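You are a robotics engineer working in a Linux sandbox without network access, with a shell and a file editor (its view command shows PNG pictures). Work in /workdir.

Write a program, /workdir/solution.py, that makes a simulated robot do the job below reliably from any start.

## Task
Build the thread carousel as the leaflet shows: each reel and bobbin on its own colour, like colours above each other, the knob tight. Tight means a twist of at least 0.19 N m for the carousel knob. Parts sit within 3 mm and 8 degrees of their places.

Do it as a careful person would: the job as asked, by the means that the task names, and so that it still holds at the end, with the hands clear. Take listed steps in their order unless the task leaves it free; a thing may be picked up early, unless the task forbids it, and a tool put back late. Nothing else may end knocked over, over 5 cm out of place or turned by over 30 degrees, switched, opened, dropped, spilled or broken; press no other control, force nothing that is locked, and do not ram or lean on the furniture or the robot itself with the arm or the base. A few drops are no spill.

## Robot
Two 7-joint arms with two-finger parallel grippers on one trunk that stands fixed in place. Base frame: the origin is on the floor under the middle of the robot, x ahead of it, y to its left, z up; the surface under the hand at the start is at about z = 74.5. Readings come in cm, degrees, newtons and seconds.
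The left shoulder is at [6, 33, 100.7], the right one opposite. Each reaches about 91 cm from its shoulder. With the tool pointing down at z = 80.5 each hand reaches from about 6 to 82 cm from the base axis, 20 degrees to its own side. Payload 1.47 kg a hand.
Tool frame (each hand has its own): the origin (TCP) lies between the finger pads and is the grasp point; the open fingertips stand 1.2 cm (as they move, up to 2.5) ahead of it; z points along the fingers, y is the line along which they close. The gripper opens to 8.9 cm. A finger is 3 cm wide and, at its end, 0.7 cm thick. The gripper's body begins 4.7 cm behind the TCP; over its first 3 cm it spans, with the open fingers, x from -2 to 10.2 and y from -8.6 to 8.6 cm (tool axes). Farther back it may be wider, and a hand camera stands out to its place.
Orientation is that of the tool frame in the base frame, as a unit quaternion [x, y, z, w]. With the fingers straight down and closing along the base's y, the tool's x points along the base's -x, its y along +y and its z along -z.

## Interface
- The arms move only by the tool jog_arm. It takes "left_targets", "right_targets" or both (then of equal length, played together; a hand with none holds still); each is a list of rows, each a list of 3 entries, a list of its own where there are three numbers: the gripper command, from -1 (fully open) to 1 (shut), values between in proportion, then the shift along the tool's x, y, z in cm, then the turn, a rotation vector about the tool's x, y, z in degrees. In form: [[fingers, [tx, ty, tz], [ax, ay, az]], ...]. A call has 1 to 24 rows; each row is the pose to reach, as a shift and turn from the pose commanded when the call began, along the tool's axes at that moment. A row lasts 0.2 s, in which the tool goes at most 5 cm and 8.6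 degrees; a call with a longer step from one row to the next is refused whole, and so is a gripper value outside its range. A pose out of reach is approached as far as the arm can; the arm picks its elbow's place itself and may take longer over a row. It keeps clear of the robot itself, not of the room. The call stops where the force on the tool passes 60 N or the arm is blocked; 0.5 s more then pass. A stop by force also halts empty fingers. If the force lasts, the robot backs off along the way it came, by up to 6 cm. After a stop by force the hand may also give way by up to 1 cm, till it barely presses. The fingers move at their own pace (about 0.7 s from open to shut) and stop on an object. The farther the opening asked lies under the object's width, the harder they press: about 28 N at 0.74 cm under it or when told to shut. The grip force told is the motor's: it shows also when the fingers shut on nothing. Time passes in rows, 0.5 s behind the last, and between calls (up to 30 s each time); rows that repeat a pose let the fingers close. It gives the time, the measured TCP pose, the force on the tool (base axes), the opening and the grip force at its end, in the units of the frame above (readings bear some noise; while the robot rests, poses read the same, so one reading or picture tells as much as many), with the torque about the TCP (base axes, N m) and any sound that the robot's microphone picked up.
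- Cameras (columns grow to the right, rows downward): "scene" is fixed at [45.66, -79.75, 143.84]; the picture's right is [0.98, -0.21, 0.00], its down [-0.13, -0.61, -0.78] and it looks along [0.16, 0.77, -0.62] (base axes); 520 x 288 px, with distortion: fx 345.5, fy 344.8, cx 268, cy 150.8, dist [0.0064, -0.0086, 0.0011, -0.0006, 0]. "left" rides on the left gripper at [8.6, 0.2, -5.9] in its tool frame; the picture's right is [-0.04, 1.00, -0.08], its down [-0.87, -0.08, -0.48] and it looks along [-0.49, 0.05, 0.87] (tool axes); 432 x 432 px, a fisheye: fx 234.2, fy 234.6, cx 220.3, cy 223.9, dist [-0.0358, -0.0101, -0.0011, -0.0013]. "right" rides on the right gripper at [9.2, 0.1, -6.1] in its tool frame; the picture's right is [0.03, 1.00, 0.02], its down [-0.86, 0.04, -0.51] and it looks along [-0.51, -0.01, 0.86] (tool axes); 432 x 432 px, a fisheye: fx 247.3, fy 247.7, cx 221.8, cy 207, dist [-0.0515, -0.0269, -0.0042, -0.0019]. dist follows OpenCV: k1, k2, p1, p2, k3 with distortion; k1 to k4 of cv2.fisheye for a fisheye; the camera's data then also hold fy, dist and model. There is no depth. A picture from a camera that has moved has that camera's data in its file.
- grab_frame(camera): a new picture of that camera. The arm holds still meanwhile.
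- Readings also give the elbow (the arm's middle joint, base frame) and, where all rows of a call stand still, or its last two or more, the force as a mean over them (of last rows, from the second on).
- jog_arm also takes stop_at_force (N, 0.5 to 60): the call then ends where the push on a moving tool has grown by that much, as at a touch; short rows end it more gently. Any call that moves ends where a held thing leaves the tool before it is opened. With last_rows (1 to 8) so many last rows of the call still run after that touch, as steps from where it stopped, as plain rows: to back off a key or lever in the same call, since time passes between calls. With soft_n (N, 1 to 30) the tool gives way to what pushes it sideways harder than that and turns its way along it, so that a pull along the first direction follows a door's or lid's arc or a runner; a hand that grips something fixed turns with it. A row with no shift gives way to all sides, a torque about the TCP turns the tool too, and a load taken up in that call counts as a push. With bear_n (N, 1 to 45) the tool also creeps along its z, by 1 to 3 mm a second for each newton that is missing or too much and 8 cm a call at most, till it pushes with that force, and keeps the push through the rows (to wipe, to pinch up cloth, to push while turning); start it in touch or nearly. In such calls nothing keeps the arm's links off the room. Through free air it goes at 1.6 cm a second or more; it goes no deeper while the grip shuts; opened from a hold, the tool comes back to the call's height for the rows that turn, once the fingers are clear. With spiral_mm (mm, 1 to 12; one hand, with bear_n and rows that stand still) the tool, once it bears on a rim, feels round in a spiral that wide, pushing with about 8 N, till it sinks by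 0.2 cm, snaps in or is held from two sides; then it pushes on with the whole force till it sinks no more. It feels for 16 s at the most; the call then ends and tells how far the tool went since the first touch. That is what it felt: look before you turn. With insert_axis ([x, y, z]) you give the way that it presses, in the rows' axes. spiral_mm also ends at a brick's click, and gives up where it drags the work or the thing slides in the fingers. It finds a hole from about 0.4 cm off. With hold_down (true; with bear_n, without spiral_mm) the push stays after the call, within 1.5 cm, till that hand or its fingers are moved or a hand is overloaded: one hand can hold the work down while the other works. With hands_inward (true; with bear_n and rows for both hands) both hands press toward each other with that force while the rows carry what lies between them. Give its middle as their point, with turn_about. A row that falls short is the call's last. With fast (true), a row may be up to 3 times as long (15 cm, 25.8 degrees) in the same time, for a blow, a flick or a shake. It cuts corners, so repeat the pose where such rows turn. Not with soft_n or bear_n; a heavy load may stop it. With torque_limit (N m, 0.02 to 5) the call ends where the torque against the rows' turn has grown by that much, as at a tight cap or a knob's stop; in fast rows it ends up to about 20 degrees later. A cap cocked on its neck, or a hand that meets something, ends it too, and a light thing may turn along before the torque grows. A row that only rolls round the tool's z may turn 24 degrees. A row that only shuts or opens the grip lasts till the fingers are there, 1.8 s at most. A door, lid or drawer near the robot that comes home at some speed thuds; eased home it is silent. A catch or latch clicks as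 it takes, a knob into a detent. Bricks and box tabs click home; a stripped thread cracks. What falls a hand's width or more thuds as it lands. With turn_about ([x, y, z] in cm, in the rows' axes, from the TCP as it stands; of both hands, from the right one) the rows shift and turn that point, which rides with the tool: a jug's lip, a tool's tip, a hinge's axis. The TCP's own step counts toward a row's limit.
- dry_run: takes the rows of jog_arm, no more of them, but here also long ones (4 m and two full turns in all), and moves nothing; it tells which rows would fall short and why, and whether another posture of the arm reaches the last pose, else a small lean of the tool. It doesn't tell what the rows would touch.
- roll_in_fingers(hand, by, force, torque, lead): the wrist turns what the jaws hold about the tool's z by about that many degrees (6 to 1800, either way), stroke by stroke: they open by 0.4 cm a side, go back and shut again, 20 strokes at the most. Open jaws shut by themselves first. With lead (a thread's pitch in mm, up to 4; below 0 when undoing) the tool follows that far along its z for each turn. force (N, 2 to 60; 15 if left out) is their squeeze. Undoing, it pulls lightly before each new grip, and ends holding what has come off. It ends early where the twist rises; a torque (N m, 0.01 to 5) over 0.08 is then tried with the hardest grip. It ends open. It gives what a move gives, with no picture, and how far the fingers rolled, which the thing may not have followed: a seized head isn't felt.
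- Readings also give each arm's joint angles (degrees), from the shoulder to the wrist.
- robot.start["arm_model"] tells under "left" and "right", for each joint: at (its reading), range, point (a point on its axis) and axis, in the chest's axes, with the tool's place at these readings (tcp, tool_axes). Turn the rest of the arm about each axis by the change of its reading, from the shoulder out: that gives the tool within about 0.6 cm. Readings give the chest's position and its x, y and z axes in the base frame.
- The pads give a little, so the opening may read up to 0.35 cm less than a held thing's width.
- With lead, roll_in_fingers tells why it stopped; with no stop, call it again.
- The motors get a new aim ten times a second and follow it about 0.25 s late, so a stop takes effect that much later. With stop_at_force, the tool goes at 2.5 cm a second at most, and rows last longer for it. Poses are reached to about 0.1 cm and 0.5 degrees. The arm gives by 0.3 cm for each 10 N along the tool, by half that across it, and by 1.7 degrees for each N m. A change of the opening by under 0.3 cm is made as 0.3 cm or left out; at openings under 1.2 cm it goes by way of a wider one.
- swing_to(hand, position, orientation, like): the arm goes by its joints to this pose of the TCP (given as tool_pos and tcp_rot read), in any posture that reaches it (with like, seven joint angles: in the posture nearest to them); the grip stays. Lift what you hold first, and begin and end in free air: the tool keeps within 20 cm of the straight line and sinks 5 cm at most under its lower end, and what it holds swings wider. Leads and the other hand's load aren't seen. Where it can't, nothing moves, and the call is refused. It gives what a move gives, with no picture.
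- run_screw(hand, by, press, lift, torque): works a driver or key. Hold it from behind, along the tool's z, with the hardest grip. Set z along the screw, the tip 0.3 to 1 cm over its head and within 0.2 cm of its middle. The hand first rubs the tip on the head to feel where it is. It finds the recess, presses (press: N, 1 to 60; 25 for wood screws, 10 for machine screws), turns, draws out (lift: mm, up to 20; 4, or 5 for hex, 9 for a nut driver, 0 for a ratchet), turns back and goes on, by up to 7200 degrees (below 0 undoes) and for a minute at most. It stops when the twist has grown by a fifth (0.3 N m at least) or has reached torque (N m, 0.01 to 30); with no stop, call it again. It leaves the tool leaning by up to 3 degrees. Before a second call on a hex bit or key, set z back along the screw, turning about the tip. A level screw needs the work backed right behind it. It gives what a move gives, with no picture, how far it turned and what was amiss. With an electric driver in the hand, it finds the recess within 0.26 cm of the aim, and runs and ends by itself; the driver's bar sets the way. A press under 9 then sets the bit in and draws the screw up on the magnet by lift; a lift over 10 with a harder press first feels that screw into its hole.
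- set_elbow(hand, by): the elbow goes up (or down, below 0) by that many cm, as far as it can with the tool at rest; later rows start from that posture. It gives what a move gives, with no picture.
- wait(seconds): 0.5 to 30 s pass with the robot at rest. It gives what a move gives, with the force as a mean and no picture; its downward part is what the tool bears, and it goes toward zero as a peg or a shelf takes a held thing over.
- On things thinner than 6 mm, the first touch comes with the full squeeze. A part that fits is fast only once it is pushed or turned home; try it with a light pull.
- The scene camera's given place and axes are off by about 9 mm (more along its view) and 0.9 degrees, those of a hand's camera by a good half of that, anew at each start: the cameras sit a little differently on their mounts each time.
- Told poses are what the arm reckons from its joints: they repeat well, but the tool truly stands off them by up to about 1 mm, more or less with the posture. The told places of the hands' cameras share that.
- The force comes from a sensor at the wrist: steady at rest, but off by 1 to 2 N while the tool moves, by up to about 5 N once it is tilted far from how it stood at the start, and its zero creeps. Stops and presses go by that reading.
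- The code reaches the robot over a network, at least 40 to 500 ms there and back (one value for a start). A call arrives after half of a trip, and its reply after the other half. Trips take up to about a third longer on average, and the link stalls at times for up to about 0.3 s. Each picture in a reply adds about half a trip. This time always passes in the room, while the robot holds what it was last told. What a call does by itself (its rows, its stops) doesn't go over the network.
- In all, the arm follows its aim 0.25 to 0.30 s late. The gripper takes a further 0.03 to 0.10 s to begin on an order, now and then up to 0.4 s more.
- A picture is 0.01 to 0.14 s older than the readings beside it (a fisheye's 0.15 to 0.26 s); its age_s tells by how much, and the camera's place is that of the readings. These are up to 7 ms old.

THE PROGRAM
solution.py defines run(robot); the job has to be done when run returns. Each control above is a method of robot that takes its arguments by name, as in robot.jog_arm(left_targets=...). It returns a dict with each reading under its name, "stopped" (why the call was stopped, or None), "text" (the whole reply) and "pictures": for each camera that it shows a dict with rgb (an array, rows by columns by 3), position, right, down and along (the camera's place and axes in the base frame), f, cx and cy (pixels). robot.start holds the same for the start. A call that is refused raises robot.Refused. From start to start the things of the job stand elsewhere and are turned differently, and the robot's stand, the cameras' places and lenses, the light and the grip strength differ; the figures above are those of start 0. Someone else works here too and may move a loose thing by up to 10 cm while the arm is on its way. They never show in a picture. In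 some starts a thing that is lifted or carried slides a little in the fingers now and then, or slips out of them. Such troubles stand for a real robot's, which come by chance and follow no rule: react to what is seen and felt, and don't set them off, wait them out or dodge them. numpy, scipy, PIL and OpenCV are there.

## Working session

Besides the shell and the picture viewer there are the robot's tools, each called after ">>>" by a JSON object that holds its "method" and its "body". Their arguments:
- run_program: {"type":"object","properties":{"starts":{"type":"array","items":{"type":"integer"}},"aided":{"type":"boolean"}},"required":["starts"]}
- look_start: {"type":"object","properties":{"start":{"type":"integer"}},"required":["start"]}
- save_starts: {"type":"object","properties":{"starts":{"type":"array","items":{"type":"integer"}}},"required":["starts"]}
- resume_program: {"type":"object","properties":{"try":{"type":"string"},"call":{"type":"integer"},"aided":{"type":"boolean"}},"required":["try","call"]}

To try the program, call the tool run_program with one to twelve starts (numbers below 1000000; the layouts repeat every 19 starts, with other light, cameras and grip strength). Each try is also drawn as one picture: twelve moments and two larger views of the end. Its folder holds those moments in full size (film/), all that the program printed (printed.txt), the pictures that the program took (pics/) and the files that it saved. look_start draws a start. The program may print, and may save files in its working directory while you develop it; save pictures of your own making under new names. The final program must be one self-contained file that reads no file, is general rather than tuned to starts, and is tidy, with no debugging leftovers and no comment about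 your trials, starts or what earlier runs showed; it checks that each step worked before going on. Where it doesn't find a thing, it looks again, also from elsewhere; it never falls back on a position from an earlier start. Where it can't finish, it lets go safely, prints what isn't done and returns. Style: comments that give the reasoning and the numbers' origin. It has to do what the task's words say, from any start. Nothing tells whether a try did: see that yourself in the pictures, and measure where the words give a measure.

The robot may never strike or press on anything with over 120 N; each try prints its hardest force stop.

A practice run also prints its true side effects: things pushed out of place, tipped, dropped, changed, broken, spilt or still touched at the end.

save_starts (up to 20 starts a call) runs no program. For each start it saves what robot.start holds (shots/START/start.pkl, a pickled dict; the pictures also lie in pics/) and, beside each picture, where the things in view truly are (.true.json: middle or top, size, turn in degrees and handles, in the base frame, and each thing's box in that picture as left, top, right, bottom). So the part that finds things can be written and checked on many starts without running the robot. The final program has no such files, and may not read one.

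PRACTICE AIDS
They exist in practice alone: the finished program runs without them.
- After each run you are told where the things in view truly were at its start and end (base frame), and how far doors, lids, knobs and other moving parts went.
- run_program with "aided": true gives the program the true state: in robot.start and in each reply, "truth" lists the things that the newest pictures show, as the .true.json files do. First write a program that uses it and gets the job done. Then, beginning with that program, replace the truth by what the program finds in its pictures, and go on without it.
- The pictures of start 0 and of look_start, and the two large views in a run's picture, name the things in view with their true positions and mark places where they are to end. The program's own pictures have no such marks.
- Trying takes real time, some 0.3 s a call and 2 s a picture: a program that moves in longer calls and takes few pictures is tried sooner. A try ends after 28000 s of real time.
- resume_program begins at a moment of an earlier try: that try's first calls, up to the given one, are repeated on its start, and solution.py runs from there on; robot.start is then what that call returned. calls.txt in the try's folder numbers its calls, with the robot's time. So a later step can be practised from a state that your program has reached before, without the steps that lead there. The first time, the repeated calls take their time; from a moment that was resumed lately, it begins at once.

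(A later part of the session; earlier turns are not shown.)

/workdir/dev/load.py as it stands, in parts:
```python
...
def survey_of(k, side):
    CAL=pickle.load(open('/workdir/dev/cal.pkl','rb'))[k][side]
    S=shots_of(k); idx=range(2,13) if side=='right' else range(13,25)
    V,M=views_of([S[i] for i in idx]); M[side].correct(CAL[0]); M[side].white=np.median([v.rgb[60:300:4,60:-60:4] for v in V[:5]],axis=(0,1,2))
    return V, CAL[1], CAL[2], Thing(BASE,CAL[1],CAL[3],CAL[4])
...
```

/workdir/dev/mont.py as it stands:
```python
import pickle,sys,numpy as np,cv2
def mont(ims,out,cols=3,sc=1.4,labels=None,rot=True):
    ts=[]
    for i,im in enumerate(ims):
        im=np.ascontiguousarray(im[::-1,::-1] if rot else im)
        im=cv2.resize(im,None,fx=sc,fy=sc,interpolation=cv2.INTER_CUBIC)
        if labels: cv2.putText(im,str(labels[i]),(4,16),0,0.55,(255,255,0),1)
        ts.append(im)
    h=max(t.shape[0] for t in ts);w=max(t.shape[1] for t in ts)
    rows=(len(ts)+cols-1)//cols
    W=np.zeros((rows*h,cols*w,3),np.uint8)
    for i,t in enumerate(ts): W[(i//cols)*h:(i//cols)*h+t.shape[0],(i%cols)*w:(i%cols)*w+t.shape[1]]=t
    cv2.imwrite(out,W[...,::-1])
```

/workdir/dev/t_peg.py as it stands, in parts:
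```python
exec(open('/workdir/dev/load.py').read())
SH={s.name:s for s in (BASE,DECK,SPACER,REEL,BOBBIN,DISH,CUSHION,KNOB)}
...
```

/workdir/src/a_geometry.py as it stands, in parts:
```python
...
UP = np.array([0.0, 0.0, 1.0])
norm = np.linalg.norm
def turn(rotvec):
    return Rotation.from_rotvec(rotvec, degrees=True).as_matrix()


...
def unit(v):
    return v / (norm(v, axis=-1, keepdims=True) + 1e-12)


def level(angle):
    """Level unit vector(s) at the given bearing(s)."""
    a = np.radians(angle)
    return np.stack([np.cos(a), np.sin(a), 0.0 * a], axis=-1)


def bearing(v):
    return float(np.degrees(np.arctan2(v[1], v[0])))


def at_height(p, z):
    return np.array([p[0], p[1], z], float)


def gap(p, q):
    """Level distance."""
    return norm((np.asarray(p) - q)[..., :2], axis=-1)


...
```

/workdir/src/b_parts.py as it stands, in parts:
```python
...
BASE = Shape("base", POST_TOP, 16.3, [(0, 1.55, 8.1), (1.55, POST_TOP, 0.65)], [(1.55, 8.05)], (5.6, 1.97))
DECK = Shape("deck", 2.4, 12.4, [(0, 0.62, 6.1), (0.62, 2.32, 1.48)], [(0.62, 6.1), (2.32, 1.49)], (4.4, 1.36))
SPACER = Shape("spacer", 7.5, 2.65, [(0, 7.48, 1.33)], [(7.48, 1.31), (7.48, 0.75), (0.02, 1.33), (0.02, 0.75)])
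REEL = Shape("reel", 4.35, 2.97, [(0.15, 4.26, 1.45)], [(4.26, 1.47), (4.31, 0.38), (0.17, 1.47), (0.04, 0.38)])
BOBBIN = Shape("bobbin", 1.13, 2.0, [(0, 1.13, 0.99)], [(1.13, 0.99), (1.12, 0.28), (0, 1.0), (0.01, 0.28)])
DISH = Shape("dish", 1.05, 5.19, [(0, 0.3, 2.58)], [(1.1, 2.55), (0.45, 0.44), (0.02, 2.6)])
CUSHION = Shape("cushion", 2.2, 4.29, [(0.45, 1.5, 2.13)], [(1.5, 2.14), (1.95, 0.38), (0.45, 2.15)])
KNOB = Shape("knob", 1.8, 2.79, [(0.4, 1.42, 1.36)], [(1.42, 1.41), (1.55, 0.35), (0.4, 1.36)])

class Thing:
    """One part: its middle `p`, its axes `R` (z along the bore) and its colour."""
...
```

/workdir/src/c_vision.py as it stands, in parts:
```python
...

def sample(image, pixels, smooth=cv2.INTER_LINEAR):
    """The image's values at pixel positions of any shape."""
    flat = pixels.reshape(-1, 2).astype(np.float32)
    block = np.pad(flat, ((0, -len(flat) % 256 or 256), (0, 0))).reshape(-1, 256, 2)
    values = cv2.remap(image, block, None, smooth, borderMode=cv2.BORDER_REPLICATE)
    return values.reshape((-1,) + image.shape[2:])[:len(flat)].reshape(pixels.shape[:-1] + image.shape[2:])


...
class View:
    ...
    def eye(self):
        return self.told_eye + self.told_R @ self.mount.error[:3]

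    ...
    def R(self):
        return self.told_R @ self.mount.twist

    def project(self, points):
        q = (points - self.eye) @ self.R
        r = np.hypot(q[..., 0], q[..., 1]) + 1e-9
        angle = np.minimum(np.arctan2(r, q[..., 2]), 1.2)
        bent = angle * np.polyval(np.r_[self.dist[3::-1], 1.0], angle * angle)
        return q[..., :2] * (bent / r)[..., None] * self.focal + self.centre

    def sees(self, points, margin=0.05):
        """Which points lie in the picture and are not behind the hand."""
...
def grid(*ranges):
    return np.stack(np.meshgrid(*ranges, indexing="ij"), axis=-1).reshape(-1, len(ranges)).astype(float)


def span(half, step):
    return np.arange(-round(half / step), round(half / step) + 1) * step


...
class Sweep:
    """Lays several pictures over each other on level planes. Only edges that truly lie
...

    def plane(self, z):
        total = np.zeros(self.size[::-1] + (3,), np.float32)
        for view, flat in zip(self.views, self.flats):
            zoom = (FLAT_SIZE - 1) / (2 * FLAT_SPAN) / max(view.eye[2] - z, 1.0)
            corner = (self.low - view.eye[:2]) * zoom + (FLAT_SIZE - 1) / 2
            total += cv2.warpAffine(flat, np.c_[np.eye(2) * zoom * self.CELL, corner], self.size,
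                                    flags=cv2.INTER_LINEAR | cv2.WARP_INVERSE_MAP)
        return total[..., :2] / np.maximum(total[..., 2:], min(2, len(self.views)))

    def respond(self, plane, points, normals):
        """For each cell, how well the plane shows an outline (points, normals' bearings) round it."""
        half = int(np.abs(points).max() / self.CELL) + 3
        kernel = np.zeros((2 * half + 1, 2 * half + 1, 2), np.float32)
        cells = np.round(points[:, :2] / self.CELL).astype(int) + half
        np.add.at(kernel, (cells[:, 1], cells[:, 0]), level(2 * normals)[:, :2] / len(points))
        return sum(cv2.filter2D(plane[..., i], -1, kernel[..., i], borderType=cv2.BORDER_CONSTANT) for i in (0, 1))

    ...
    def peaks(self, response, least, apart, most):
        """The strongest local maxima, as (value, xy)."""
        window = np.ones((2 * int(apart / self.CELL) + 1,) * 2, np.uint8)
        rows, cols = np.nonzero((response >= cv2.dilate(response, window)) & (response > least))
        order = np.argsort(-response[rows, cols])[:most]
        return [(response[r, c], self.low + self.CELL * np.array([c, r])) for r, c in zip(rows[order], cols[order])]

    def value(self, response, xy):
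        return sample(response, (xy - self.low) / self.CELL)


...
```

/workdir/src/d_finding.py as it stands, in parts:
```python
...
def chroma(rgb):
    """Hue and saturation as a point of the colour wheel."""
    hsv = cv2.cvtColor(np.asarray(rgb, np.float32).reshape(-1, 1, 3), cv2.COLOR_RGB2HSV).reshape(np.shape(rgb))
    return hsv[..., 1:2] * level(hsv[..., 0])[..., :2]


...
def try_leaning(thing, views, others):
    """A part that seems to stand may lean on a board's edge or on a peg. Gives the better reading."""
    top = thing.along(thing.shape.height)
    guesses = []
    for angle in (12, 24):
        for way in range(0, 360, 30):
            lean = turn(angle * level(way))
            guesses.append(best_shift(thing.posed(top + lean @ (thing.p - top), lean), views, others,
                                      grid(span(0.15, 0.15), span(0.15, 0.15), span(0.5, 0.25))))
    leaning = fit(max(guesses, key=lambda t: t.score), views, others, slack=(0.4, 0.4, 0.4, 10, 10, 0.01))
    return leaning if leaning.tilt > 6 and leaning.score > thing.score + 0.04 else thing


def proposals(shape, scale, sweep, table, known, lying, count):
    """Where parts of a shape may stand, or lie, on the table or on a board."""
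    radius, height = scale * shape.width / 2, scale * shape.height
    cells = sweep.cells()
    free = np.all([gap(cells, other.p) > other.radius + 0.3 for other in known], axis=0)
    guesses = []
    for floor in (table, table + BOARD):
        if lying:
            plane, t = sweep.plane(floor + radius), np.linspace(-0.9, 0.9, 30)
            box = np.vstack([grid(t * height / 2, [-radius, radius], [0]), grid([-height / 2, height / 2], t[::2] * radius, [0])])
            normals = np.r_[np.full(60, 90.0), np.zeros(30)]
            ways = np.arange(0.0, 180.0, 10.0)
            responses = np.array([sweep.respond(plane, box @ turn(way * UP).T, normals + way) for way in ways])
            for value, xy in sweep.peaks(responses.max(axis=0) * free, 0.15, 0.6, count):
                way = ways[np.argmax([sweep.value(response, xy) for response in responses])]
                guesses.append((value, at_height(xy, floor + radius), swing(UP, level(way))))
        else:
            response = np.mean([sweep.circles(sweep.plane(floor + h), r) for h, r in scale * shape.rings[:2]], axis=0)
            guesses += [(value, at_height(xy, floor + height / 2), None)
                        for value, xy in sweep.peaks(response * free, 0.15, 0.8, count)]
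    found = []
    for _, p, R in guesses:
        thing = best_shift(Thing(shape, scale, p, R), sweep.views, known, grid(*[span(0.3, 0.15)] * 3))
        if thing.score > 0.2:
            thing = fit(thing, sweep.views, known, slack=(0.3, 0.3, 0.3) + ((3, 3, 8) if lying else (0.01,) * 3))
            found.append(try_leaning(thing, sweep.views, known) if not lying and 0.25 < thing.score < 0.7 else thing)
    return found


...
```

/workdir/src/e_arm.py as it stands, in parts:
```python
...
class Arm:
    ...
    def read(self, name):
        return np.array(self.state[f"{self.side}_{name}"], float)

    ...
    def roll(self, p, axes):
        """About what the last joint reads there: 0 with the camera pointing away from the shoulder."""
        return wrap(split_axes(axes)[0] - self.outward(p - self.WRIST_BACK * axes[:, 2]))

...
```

View /workdir/view/m.png

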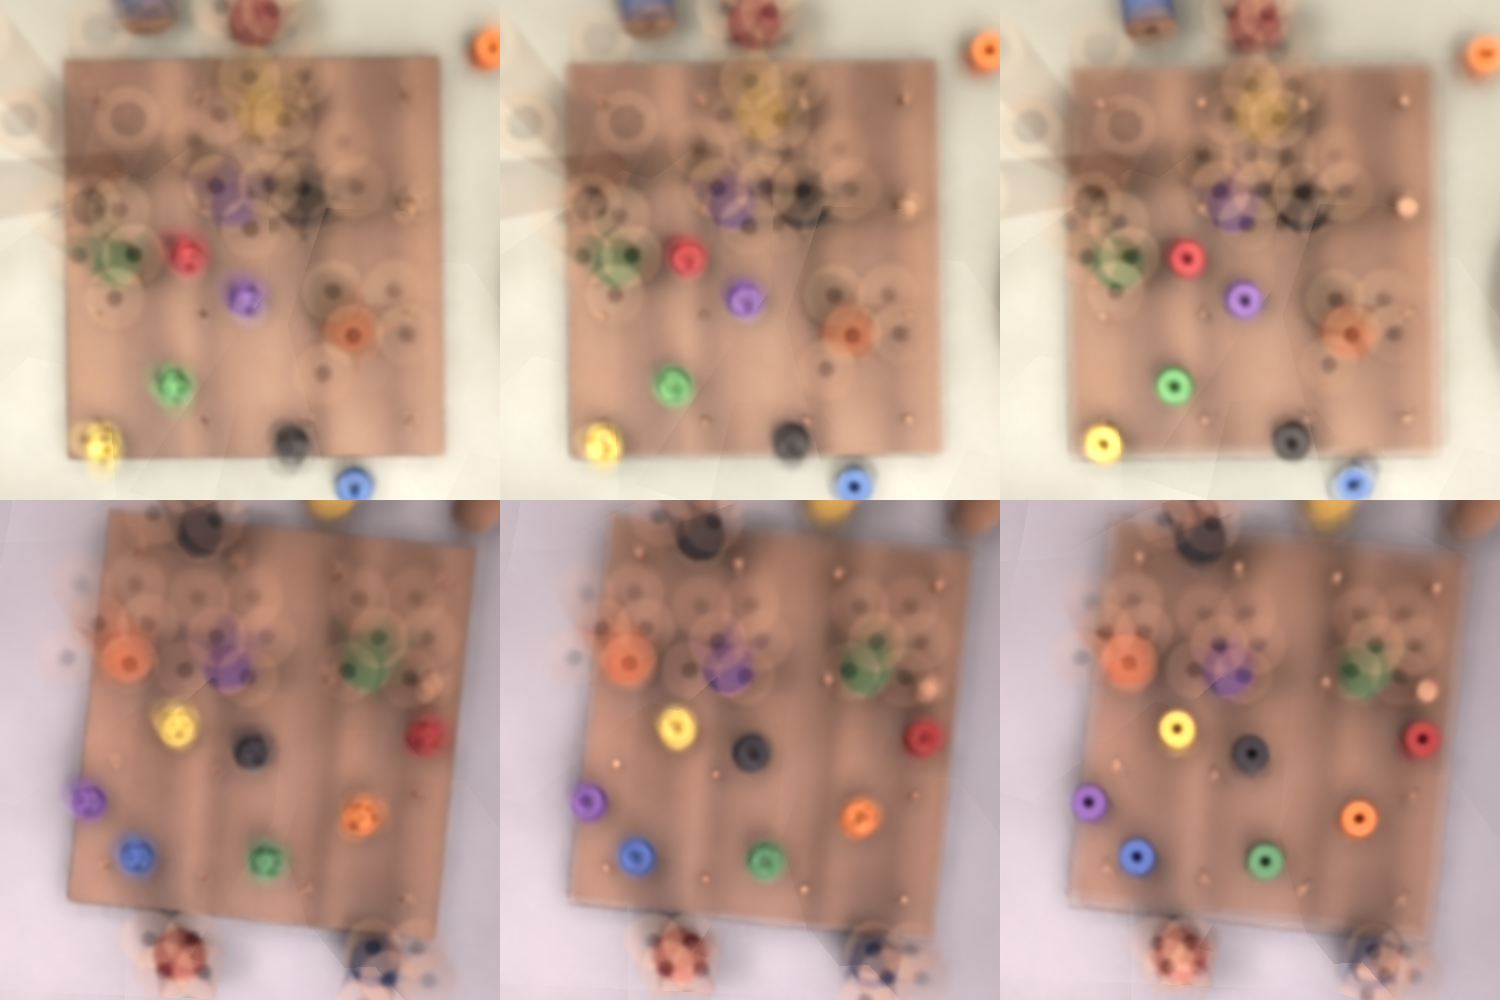

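```bash
cd /workdir && cat >> dev/load.py <<'EOF'
SH={s.name:s for s in (BASE,DECK,SPACER,REEL,BOBBIN,DISH,CUSHION,KNOB)}
def found_of(k): return [Thing(SH[f[0]],*f[1:]) for f in pickle.load(open(f'/workdir/dev/found{k}.pkl','rb'))]
EOF
cat > dev/t_board.py <<'EOF'
exec(open('/workdir/dev/load.py').read())
from scipy.optimize import minimize
def rect(a,b,n=60):
    t=np.linspace(-.95,.95,n); return np.vstack([grid(t*a/2,[-b/2,b/2],[0]),grid([-a/2,a/2],t*b/2,[0])]), np.repeat([90.,0],2*n)
for k in eval(sys.argv[1]):
    line=f'{k}'
    for side,lo,hi,size in (('left',(36,-5),(92,56),(23.2,21.7)),('right',(28,-58),(90,2),(23.3,20.3))):
        V,s,tz,b=survey_of(k,side); sw=Sweep(V[-6:],lo,hi); pl=sw.plane(tz+.8); t0=time.time(); blur=cv2.GaussianBlur(pl,(0,0),2)
        box,nr=rect(*(s*np.array(size))); best=max((sw.peaks(sw.respond(blur,box@turn(w*UP).T,nr+w),0,1,1)[0]+(w,) for w in np.arange(-44,45,2.)),key=lambda q:q[0])
        def f(x,pl):
            box,nr=rect(x[3],x[4]); P=x[:2]+(box@turn(x[2]*UP).T)[:,:2]; return -(sw.value(pl,P)*level(2*(nr+x[2]))[:,:2]).sum(1).mean()
        x=np.r_[best[1],best[2],s*np.array(size)]
        for p in (blur,pl): r=minimize(f,x,args=(p,),method='Nelder-Mead',options=dict(initial_simplex=np.vstack([x,x+.2*np.eye(5)]))); x=r.x
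        line+=f' | {best[0]:.2f} {-r.fun:.2f} {x[:3].round(1)} {x[3:]/s} {time.time()-t0:.1f}s'
    if k%4==0:
        VV=V[:5]; G=[cv2.GaussianBlur(v.rgb.mean(2),(0,0),1.2)-cv2.GaussianBlur(v.rgb.mean(2),(0,0),5) for v in VV]; uv=grid(np.arange(1,14,.4),np.arange(-14,14,.4))
        def sc(x0,yaw,sl):
            P=np.array([x0,b.p[1],tz])+uv[:,:1]*(level(yaw)*np.cos(np.radians(sl))+UP*np.sin(np.radians(sl)))+uv[:,1:]*level(yaw+90)
            A=np.array([sample(g,v.project(P))*(unit(P-v.eye)@v.R[:,2]>.62) for g,v in zip(G,VV)]); return ((A.sum(0)**2).sum()/(A**2).sum())
        q=max(((x0,y,sl) for x0 in np.arange(76,92,.7) for y in range(-9,10,3) for sl in range(30,85,7)),key=lambda q:sc(*q))
        r=minimize(lambda q:-sc(*q),q,method='Nelder-Mead',options=dict(initial_simplex=np.vstack([q,q+np.diag([.4,1,2])]))); line+=f' leaflet {r.x} {-r.fun:.2f}'
    print(line,flush=True)
EOF
export OMP_NUM_THREADS=1 OPENBLAS_NUM_THREADS=1; python3 dev/t_board.py "range(0,10)" > /tmp/a.txt 2>&1 & python3 dev/t_board.py "range(10,19)" > /tmp/b.txt 2>&1; wait; cat /tmp/a.txt /tmp/b.txt
```

```text
0 | 0.46 0.68 [62.7 20.8  8.8] [23.1  21.95] 1.1s | 0.53 0.75 [ 71.4 -33.8  -1.4] [23.52 20.34] 1.2s leaflet [86.06  3.87 59.46] 4.11
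1 | 0.45 0.61 [64.4 23.2 -2.4] [23.14 21.89] 1.1s | 0.50 0.73 [ 60.8 -30.   -5.8] [22.93 20.21] 1.2s
2 | 0.44 0.63 [63.7 19.3  0.7] [23.08 21.7 ] 1.1s | 0.29 0.58 [ 65.7 -34.2 -12.1] [22.18 19.07] 1.3s
3 | 0.43 0.57 [65.4 19.8 -5.3] [23.14 21.95] 1.2s | 0.32 0.79 [ 64.9 -32.   -4.2] [24.49 21.23] 1.3s
4 | 0.45 0.70 [68.4 23.5  0.6] [23.25 21.91] 1.3s | 0.27 0.50 [ 68.2 -33.7  11. ] [24.39 19.33] 1.3s leaflet [87.48 -1.16 53.57] 3.71
5 | 0.53 0.73 [ 61.9  28.8 -14.1] [23.09 21.84] 1.2s | 0.27 0.55 [ 67.5 -22.2  19.8] [24.1  20.87] 1.2s
6 | 0.43 0.62 [64.2 21.1 10.5] [23.02 21.93] 1.2s | 0.26 0.56 [ 65.7 -31.2   2.3] [24.66 20.87] 1.2s
7 | 0.48 0.64 [60.  18.  -2.3] [23.09 21.77] 1.1s | 0.26 0.35 [ 61.7 -32.1  -1.9] [22.92 20.2 ] 1.2s
8 | 0.45 0.66 [60.5 37.8 11.2] [23.14 21.78] 1.2s | 0.40 0.62 [ 69.5 -11.7  -6.7] [22.45 20.2 ] 1.3s leaflet [83.86  6.77 59.57] 3.68
9 | 0.51 0.67 [ 64.   15.1 -16. ] [23.17 21.77] 1.2s | 0.44 0.63 [ 63.7 -36.2 -10.5] [23.12 20.01] 1.3s
10 | 0.43 0.64 [56.8 24.   9.3] [23.11 21.89] 1.1s | 0.30 0.51 [ 60.5 -26.5 -19.4] [24.23 20.02] 1.2s
11 | 0.56 0.78 [61.8 28.1  8. ] [23.09 21.88] 1.2s | 0.44 0.56 [ 65.3 -21.1  12.4] [22.8  20.08] 1.2s
12 | 0.36 0.51 [ 71.1  15.5 -11.8] [22.97 21.71] 1.2s | 0.34 0.58 [ 65.1 -35.   -6.1] [25.06 19.4 ] 1.2s leaflet [88.19 -6.85 57.95] 3.68
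13 | 0.41 0.62 [57.6 21.7 -0.6] [23.14 21.94] 1.3s | 0.38 0.64 [ 62.8 -29.9  -7.8] [22.96 20.99] 1.3s
14 | 0.49 0.65 [64.  18.9 -5.4] [23.17 21.97] 1.2s | 0.45 0.66 [ 64.9 -32.2 -14.9] [23.42 20.97] 1.3s
15 | 0.39 0.55 [59.3 29.   2.7] [23.04 21.82] 1.2s | 0.44 0.61 [ 66.1 -21.4   2.4] [23.07 20.51] 1.3s
16 | 0.45 0.62 [62.9 26.4 -3.6] [23.04 21.91] 1.1s | 0.35 0.65 [ 58.8 -26.2  -7.5] [25.49 20.38] 1.2s leaflet [79.11 -2.13 59.47] 4.17
17 | 0.45 0.63 [72.5 21.1 -6.2] [23.05 21.85] 1.1s | 0.38 0.62 [ 66.9 -28.7 -18.2] [22.77 19.65] 1.2s
18 | 0.44 0.68 [62.8 20.   3.1] [22.97 21.7 ] 1.1s | 0.31 0.52 [ 62.2 -35.8 -15. ] [23.82 20.91] 1.2s
```

```bash
cd /workdir && cat >> src/b_parts.py <<'EOF'

class Board:
    """A board that parts are laid out on. The one for the threads has four rows of four pegs:
    two near rows of short ones, two far rows of long ones, and one of those thick."""

    def __init__(self, top, yaw, half):
        self.top, self.R, self.half = top, turn(yaw * UP), np.array(half)
        self.pegs = np.zeros((0, 3))

    def add_pegs(self, scale):
        pegs = grid(6.16 * np.arange(-1.5, 2), 5.88 * np.arange(-1.5, 2), [0.6])
        pegs[8:, 2] = 1.05
        rims = [peg + (0.65 if k == 8 else 0.25) * level(np.arange(0, 360, 60)) for k, peg in enumerate(pegs)]
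        self.pegs = self.top + scale * np.vstack(rims) @ self.R.T

    def distance(self, points):
        """Level distance from its outline; 0 inside."""
        return norm(np.maximum(np.abs((points - self.top) @ self.R)[..., :2] - self.half, 0), axis=-1)

EOF
python3 - <<'EOF'
s=open('/workdir/src/d_finding.py').read()
s=s.replace("leaning.tilt > 6 and leaning.score > thing.score + 0.04","leaning.tilt > 9 and leaning.score > thing.score + 0.08")
s+='''
def find_board(sweep, z):
    """A rectangle of 18 to 26 cm a side at a board's height: for each turn of it, the two pairs
    of straight edges that lie evenly about one middle."""
    plane = cv2.GaussianBlur(sweep.plane(z), (0, 0), 1.5)
    steps, middle = span(32, 0.2), sweep.cells().mean(axis=(0, 1))
    square = grid(steps, steps, [0]).reshape(len(steps), -1, 3)
    halves = np.arange(45, 66)
    best, found = 0.2, None
    for yaw in np.arange(-45.0, 45.0, 1.5):
        cells = middle + square @ turn(yaw * UP).T
        across = sample(plane, (cells[..., :2] - sweep.low) / sweep.CELL, border=cv2.BORDER_CONSTANT) @ level(2 * yaw)[:2]
        lines = cv2.blur(across, (91, 1)), cv2.blur(-across, (1, 91))
        pairs = [np.array([np.roll(line, h, axis) + np.roll(line, -h, axis) for h in halves], np.float32)
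                 for axis, line in enumerate(np.sqrt(np.maximum(lines, 0)))]
        score = ((pairs[0].max(axis=0) + pairs[1].max(axis=0)) / 4) ** 2
        i, k = np.unravel_index(score.argmax(), score.shape)
        if score[i, k] > best:
            best = score[i, k]
            found = Board(at_height(cells[i, k], z), yaw, [0.2 * halves[pair[:, i, k].argmax()] for pair in pairs])
    return found


def bare_table(cells, views):
    """Which cells most views show as plain grey table; the floor beyond its edge is brown or dark."""
    votes, count = np.zeros(cells.shape[:-1]), np.zeros(cells.shape[:-1])
    for view in views:
        seen = view.sees(cells, 0.6)
        rgb = sample(view.rgb, view.project(cells)) / view.mount.white
        votes += seen & (norm(chroma(rgb), axis=-1) < 0.2) & (rgb.max(axis=-1) > 0.3)
        count += seen
    return votes > 0.6 * np.maximum(count, 1)

'''
open('/workdir/src/d_finding.py','w').write(s)
s=open('/workdir/src/c_vision.py').read()
s=s.replace("smooth=cv2.INTER_LINEAR):","smooth=cv2.INTER_LINEAR, border=cv2.BORDER_REPLICATE):").replace("borderMode=cv2.BORDER_REPLICATE","borderMode=border")
open('/workdir/src/c_vision.py','w').write(s)
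s=open('/workdir/src/b_parts.py').read()
s=s.replace("[(0.4, 1.42, 1.36)], [(1.42, 1.41), (1.55, 0.35), (0.4, 1.36)]","[(0.5, 1.52, 1.36)], [(1.52, 1.41), (1.66, 0.35), (0.5, 1.36)]")
open('/workdir/src/b_parts.py','w').write(s)
EOF
cat > dev/t_board2.py <<'EOF'
exec(open('/workdir/dev/load.py').read())
for k in eval(sys.argv[1]):
    line=f'{k}'; B=[]; VV=[]
    for side,lo,hi in (('left',(36,-5),(92,56)),('right',(28,-58),(90,2))):
        V,s,tz,b=survey_of(k,side); sw=Sweep(V[-6:],lo,hi); t0=time.time(); q=find_board(sw,tz+.8); VV+=V
        line+=f' | {q.top[:2].round(1)} {bearing(q.R[:,0]):.1f} {2*q.half/s}'; B.append((q.top,bearing(q.R[:,0]),q.half))
    cells=grid(np.arange(20,90,.5),np.arange(-55,55,.5),[tz]).reshape(140,-1,3)
    pickle.dump((B,bare_table(cells,VV),tz),open(f'dev/boards{k}.pkl','wb')); print(line,round(time.time()-t0,1),flush=True)
EOF
export OMP_NUM_THREADS=1 OPENBLAS_NUM_THREADS=1; python3 dev/t_board2.py "range(0,10)" > /tmp/a.txt 2>&1 & python3 dev/t_board2.py "range(10,19)" > /tmp/b.txt 2>&1; wait; cat /tmp/a.txt /tmp/b.txt
python3 - <<'EOF'
exec(open('/workdir/dev/load.py').read())
mont([np.pad(np.dstack([pickle.load(open(f'dev/boards{k}.pkl','rb'))[1]*200]*3).astype(np.uint8),((2,2),(2,2),(0,0)),constant_values=90) for k in range(19)],'view/m.png',cols=5,sc=1,labels=range(19))
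EOF
```

```text
0 | [62.7 20.8] 9.0 [23.17 21.97] | [ 71.4 -33.8] -1.5 [23.54 20.35] 1.4
1 | [64.4 23.2] -3.0 [23.29 21.71] | [ 60.8 -29.9] -6.0 [22.71 20.36] 1.4
2 | [63.7 19.2] 0.0 [23.33 21.77] | [ 65.6 -34.2] -12.0 [22.09 18.99] 1.4
3 | [65.4 19.7] -6.0 [23.08 21.84] | [ 64.9 -31.9] -4.5 [24.63 21.35] 1.4
4 | [68.4 23.6] 1.5 [23.19 22.03] | [ 67.9 -32.7] 12.0 [24.38 21.29] 1.4
5 | [61.9 28.8] -13.5 [23.09 21.85] | [ 67.5 -22.3] 19.5 [24.15 20.82] 1.4
6 | [64.2 21. ] 10.5 [23.16 21.96] | [ 65.6 -31.3] 1.5 [24.82 20.82] 1.4
7 | [60. 18.] -3.0 [22.97 21.74] | [ 63.  -33.6] -1.5 [25.38 22.92] 1.4
8 | [60.5 37.8] 12.0 [23.29 21.71] | [ 69.4 -13.1] -6.0 [22.44 22.83] 1.4
9 | [64.  15.2] -16.5 [23.39 21.78] | [ 62.8 -36.1] -10.5 [25.3  20.08] 1.3
10 | [56.9 23.9] 9.0 [23.1  21.91] | [ 60.6 -26.5] -19.5 [24.32 19.94] 1.4
11 | [61.8 28.2] 7.5 [23.2 22. ] | [ 66.6 -20.9] 12.0 [25.54 20.35] 1.4
12 | [71.  15.6] -12.0 [22.94 21.78] | [ 64.6 -35.1] -6.0 [24.39 19.36] 1.4
13 | [57.7 21.6] 0.0 [23.21 22.01] | [ 62.8 -29.8] -7.5 [22.78 20.79] 1.4
14 | [64.1 19. ] -6.0 [23.42 21.8 ] | [ 64.9 -32.1] -15.0 [23.33 20.92] 1.4
15 | [59.4 29. ] 3.0 [23.1  21.88] | [ 66.2 -21.5] 3.0 [23.41 20.58] 1.5
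16 | [63.  26.5] -3.0 [23.18 21.94] | [ 58.7 -27. ] -7.5 [25.6 22.3] 1.4
17 | [72.5 21.1] -6.0 [23.1  21.92] | [ 66.9 -28.7] -18.0 [22.71 19.58] 1.4
18 | [62.8 20. ] 3.0 [22.83 21.58] | [ 62.3 -35.8] -15.0 [23.89 20.96] 1.4
```

View /workdir/view/m.png

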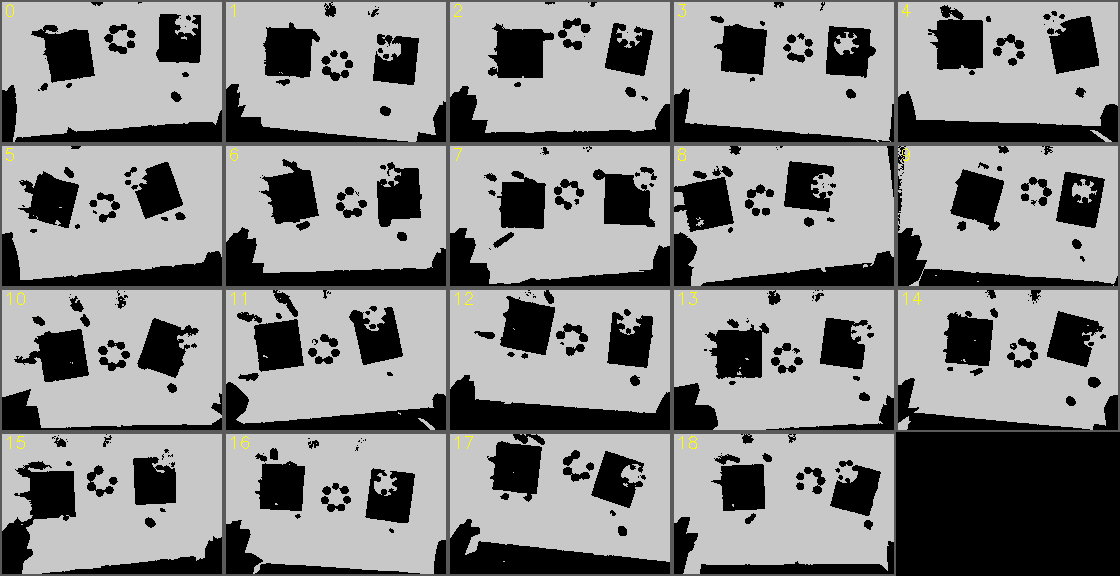

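```bash
cd /workdir && python3 - <<'EOF'
s=open('/workdir/src/d_finding.py').read()
s=s.replace('''def find_board(sweep, z):''','''def find_board(sweep, z, known):''')
s=s.replace("cv2.GaussianBlur(sweep.plane(z), (0, 0), 1.5)","cv2.GaussianBlur(sweep.plane(z) * sweep.beside(known, 0.7)[..., None], (0, 0), 1.5)")
s=s.replace('''    cells = sweep.cells()
    free = np.all([gap(cells, other.p) > other.radius + 0.3 for other in known], axis=0)
''','''    free = sweep.beside(known, 0.3)
''')
open('/workdir/src/d_finding.py','w').write(s)
s=open('/workdir/src/c_vision.py').read()
s=s.replace('''    def plane(self, z):''','''    def beside(self, things, margin):
        """Which cells none of the things covers."""
        cells = self.cells()
        return np.all([gap(cells, thing.p) > thing.radius + margin for thing in things], axis=0)

    def plane(self, z):''')
open('/workdir/src/c_vision.py','w').write(s)
s=open('/workdir/dev/t_board2.py').read()
s=s.replace("find_board(sw,tz+.8)","find_board(sw,tz+.8,found_of(k))")
open('/workdir/dev/t_board2.py','w').write(s)
EOF
export OMP_NUM_THREADS=1 OPENBLAS_NUM_THREADS=1; python3 dev/t_board2.py "range(0,10)" > /tmp/a.txt 2>&1 & python3 dev/t_board2.py "range(10,19)" > /tmp/b.txt 2>&1; wait; cat /tmp/a.txt /tmp/b.txt | cut -d'|' -f1,3
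python3 - <<'EOF'
exec(open('/workdir/dev/load.py').read())
ims=[]
for k in (4,7,8,9,11,12,16,6):
    V,s,tz,b=survey_of(k,'right'); q=Board(*pickle.load(open(f'dev/boards{k}.pkl','rb'))[0][1]); v=V[-3]
    im=v.rgb.astype(np.uint8).copy(); t=np.linspace(-1,1,20)
    for u in v.project(q.top+(np.vstack([grid(t,[-1,1],[0]),grid([-1,1],t,[0])])*np.r_[q.half,0])@q.R.T): cv2.circle(im,(int(u[0]),int(u[1])),1,(0,255,255),-1)
    ims.append(im[:340])
mont(ims,'view/m.png',cols=4,sc=.8,rot=False)
EOF
```

```text
0 | [ 71.4 -33.8] -1.5 [23.54 20.35] 1.7
1 | [ 61.2 -29.9] -6.0 [23.5  20.36] 1.6
2 | [ 65.8 -34.2] -12.0 [22.48 18.99] 1.6
3 | [ 64.9 -31.9] -4.5 [24.63 21.35] 1.6
4 | [ 67.9 -32.7] 12.0 [24.38 21.29] 1.6
5 | [ 67.5 -22.3] 19.5 [24.15 20.82] 1.6
6 | [ 65.6 -31.3] 1.5 [24.82 20.82] 1.6
7 | [ 63.  -33.6] -1.5 [25.38 22.92] 1.7
8 | [ 69.4 -12.7] -6.0 [22.44 22.04] 1.6
9 | [ 62.8 -36.1] -10.5 [25.3  20.08] 1.6
10 | [ 60.6 -26.5] -19.5 [24.32 19.94] 1.6
11 | [ 66.6 -20.9] 12.0 [25.54 20.35] 1.6
12 | [ 65.  -35.1] -6.0 [25.16 19.36] 1.6
13 | [ 62.8 -29.8] -7.5 [22.78 20.79] 1.7
14 | [ 64.9 -32.1] -15.0 [23.33 20.92] 1.6
15 | [ 66.2 -21.5] 3.0 [23.41 20.58] 1.7
16 | [ 58.7 -27. ] -7.5 [25.6 22.3] 1.7
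17 | [ 66.9 -28.7] -18.0 [22.71 19.58] 1.6
18 | [ 62.3 -35.8] -15.0 [23.89 20.96] 1.6
```

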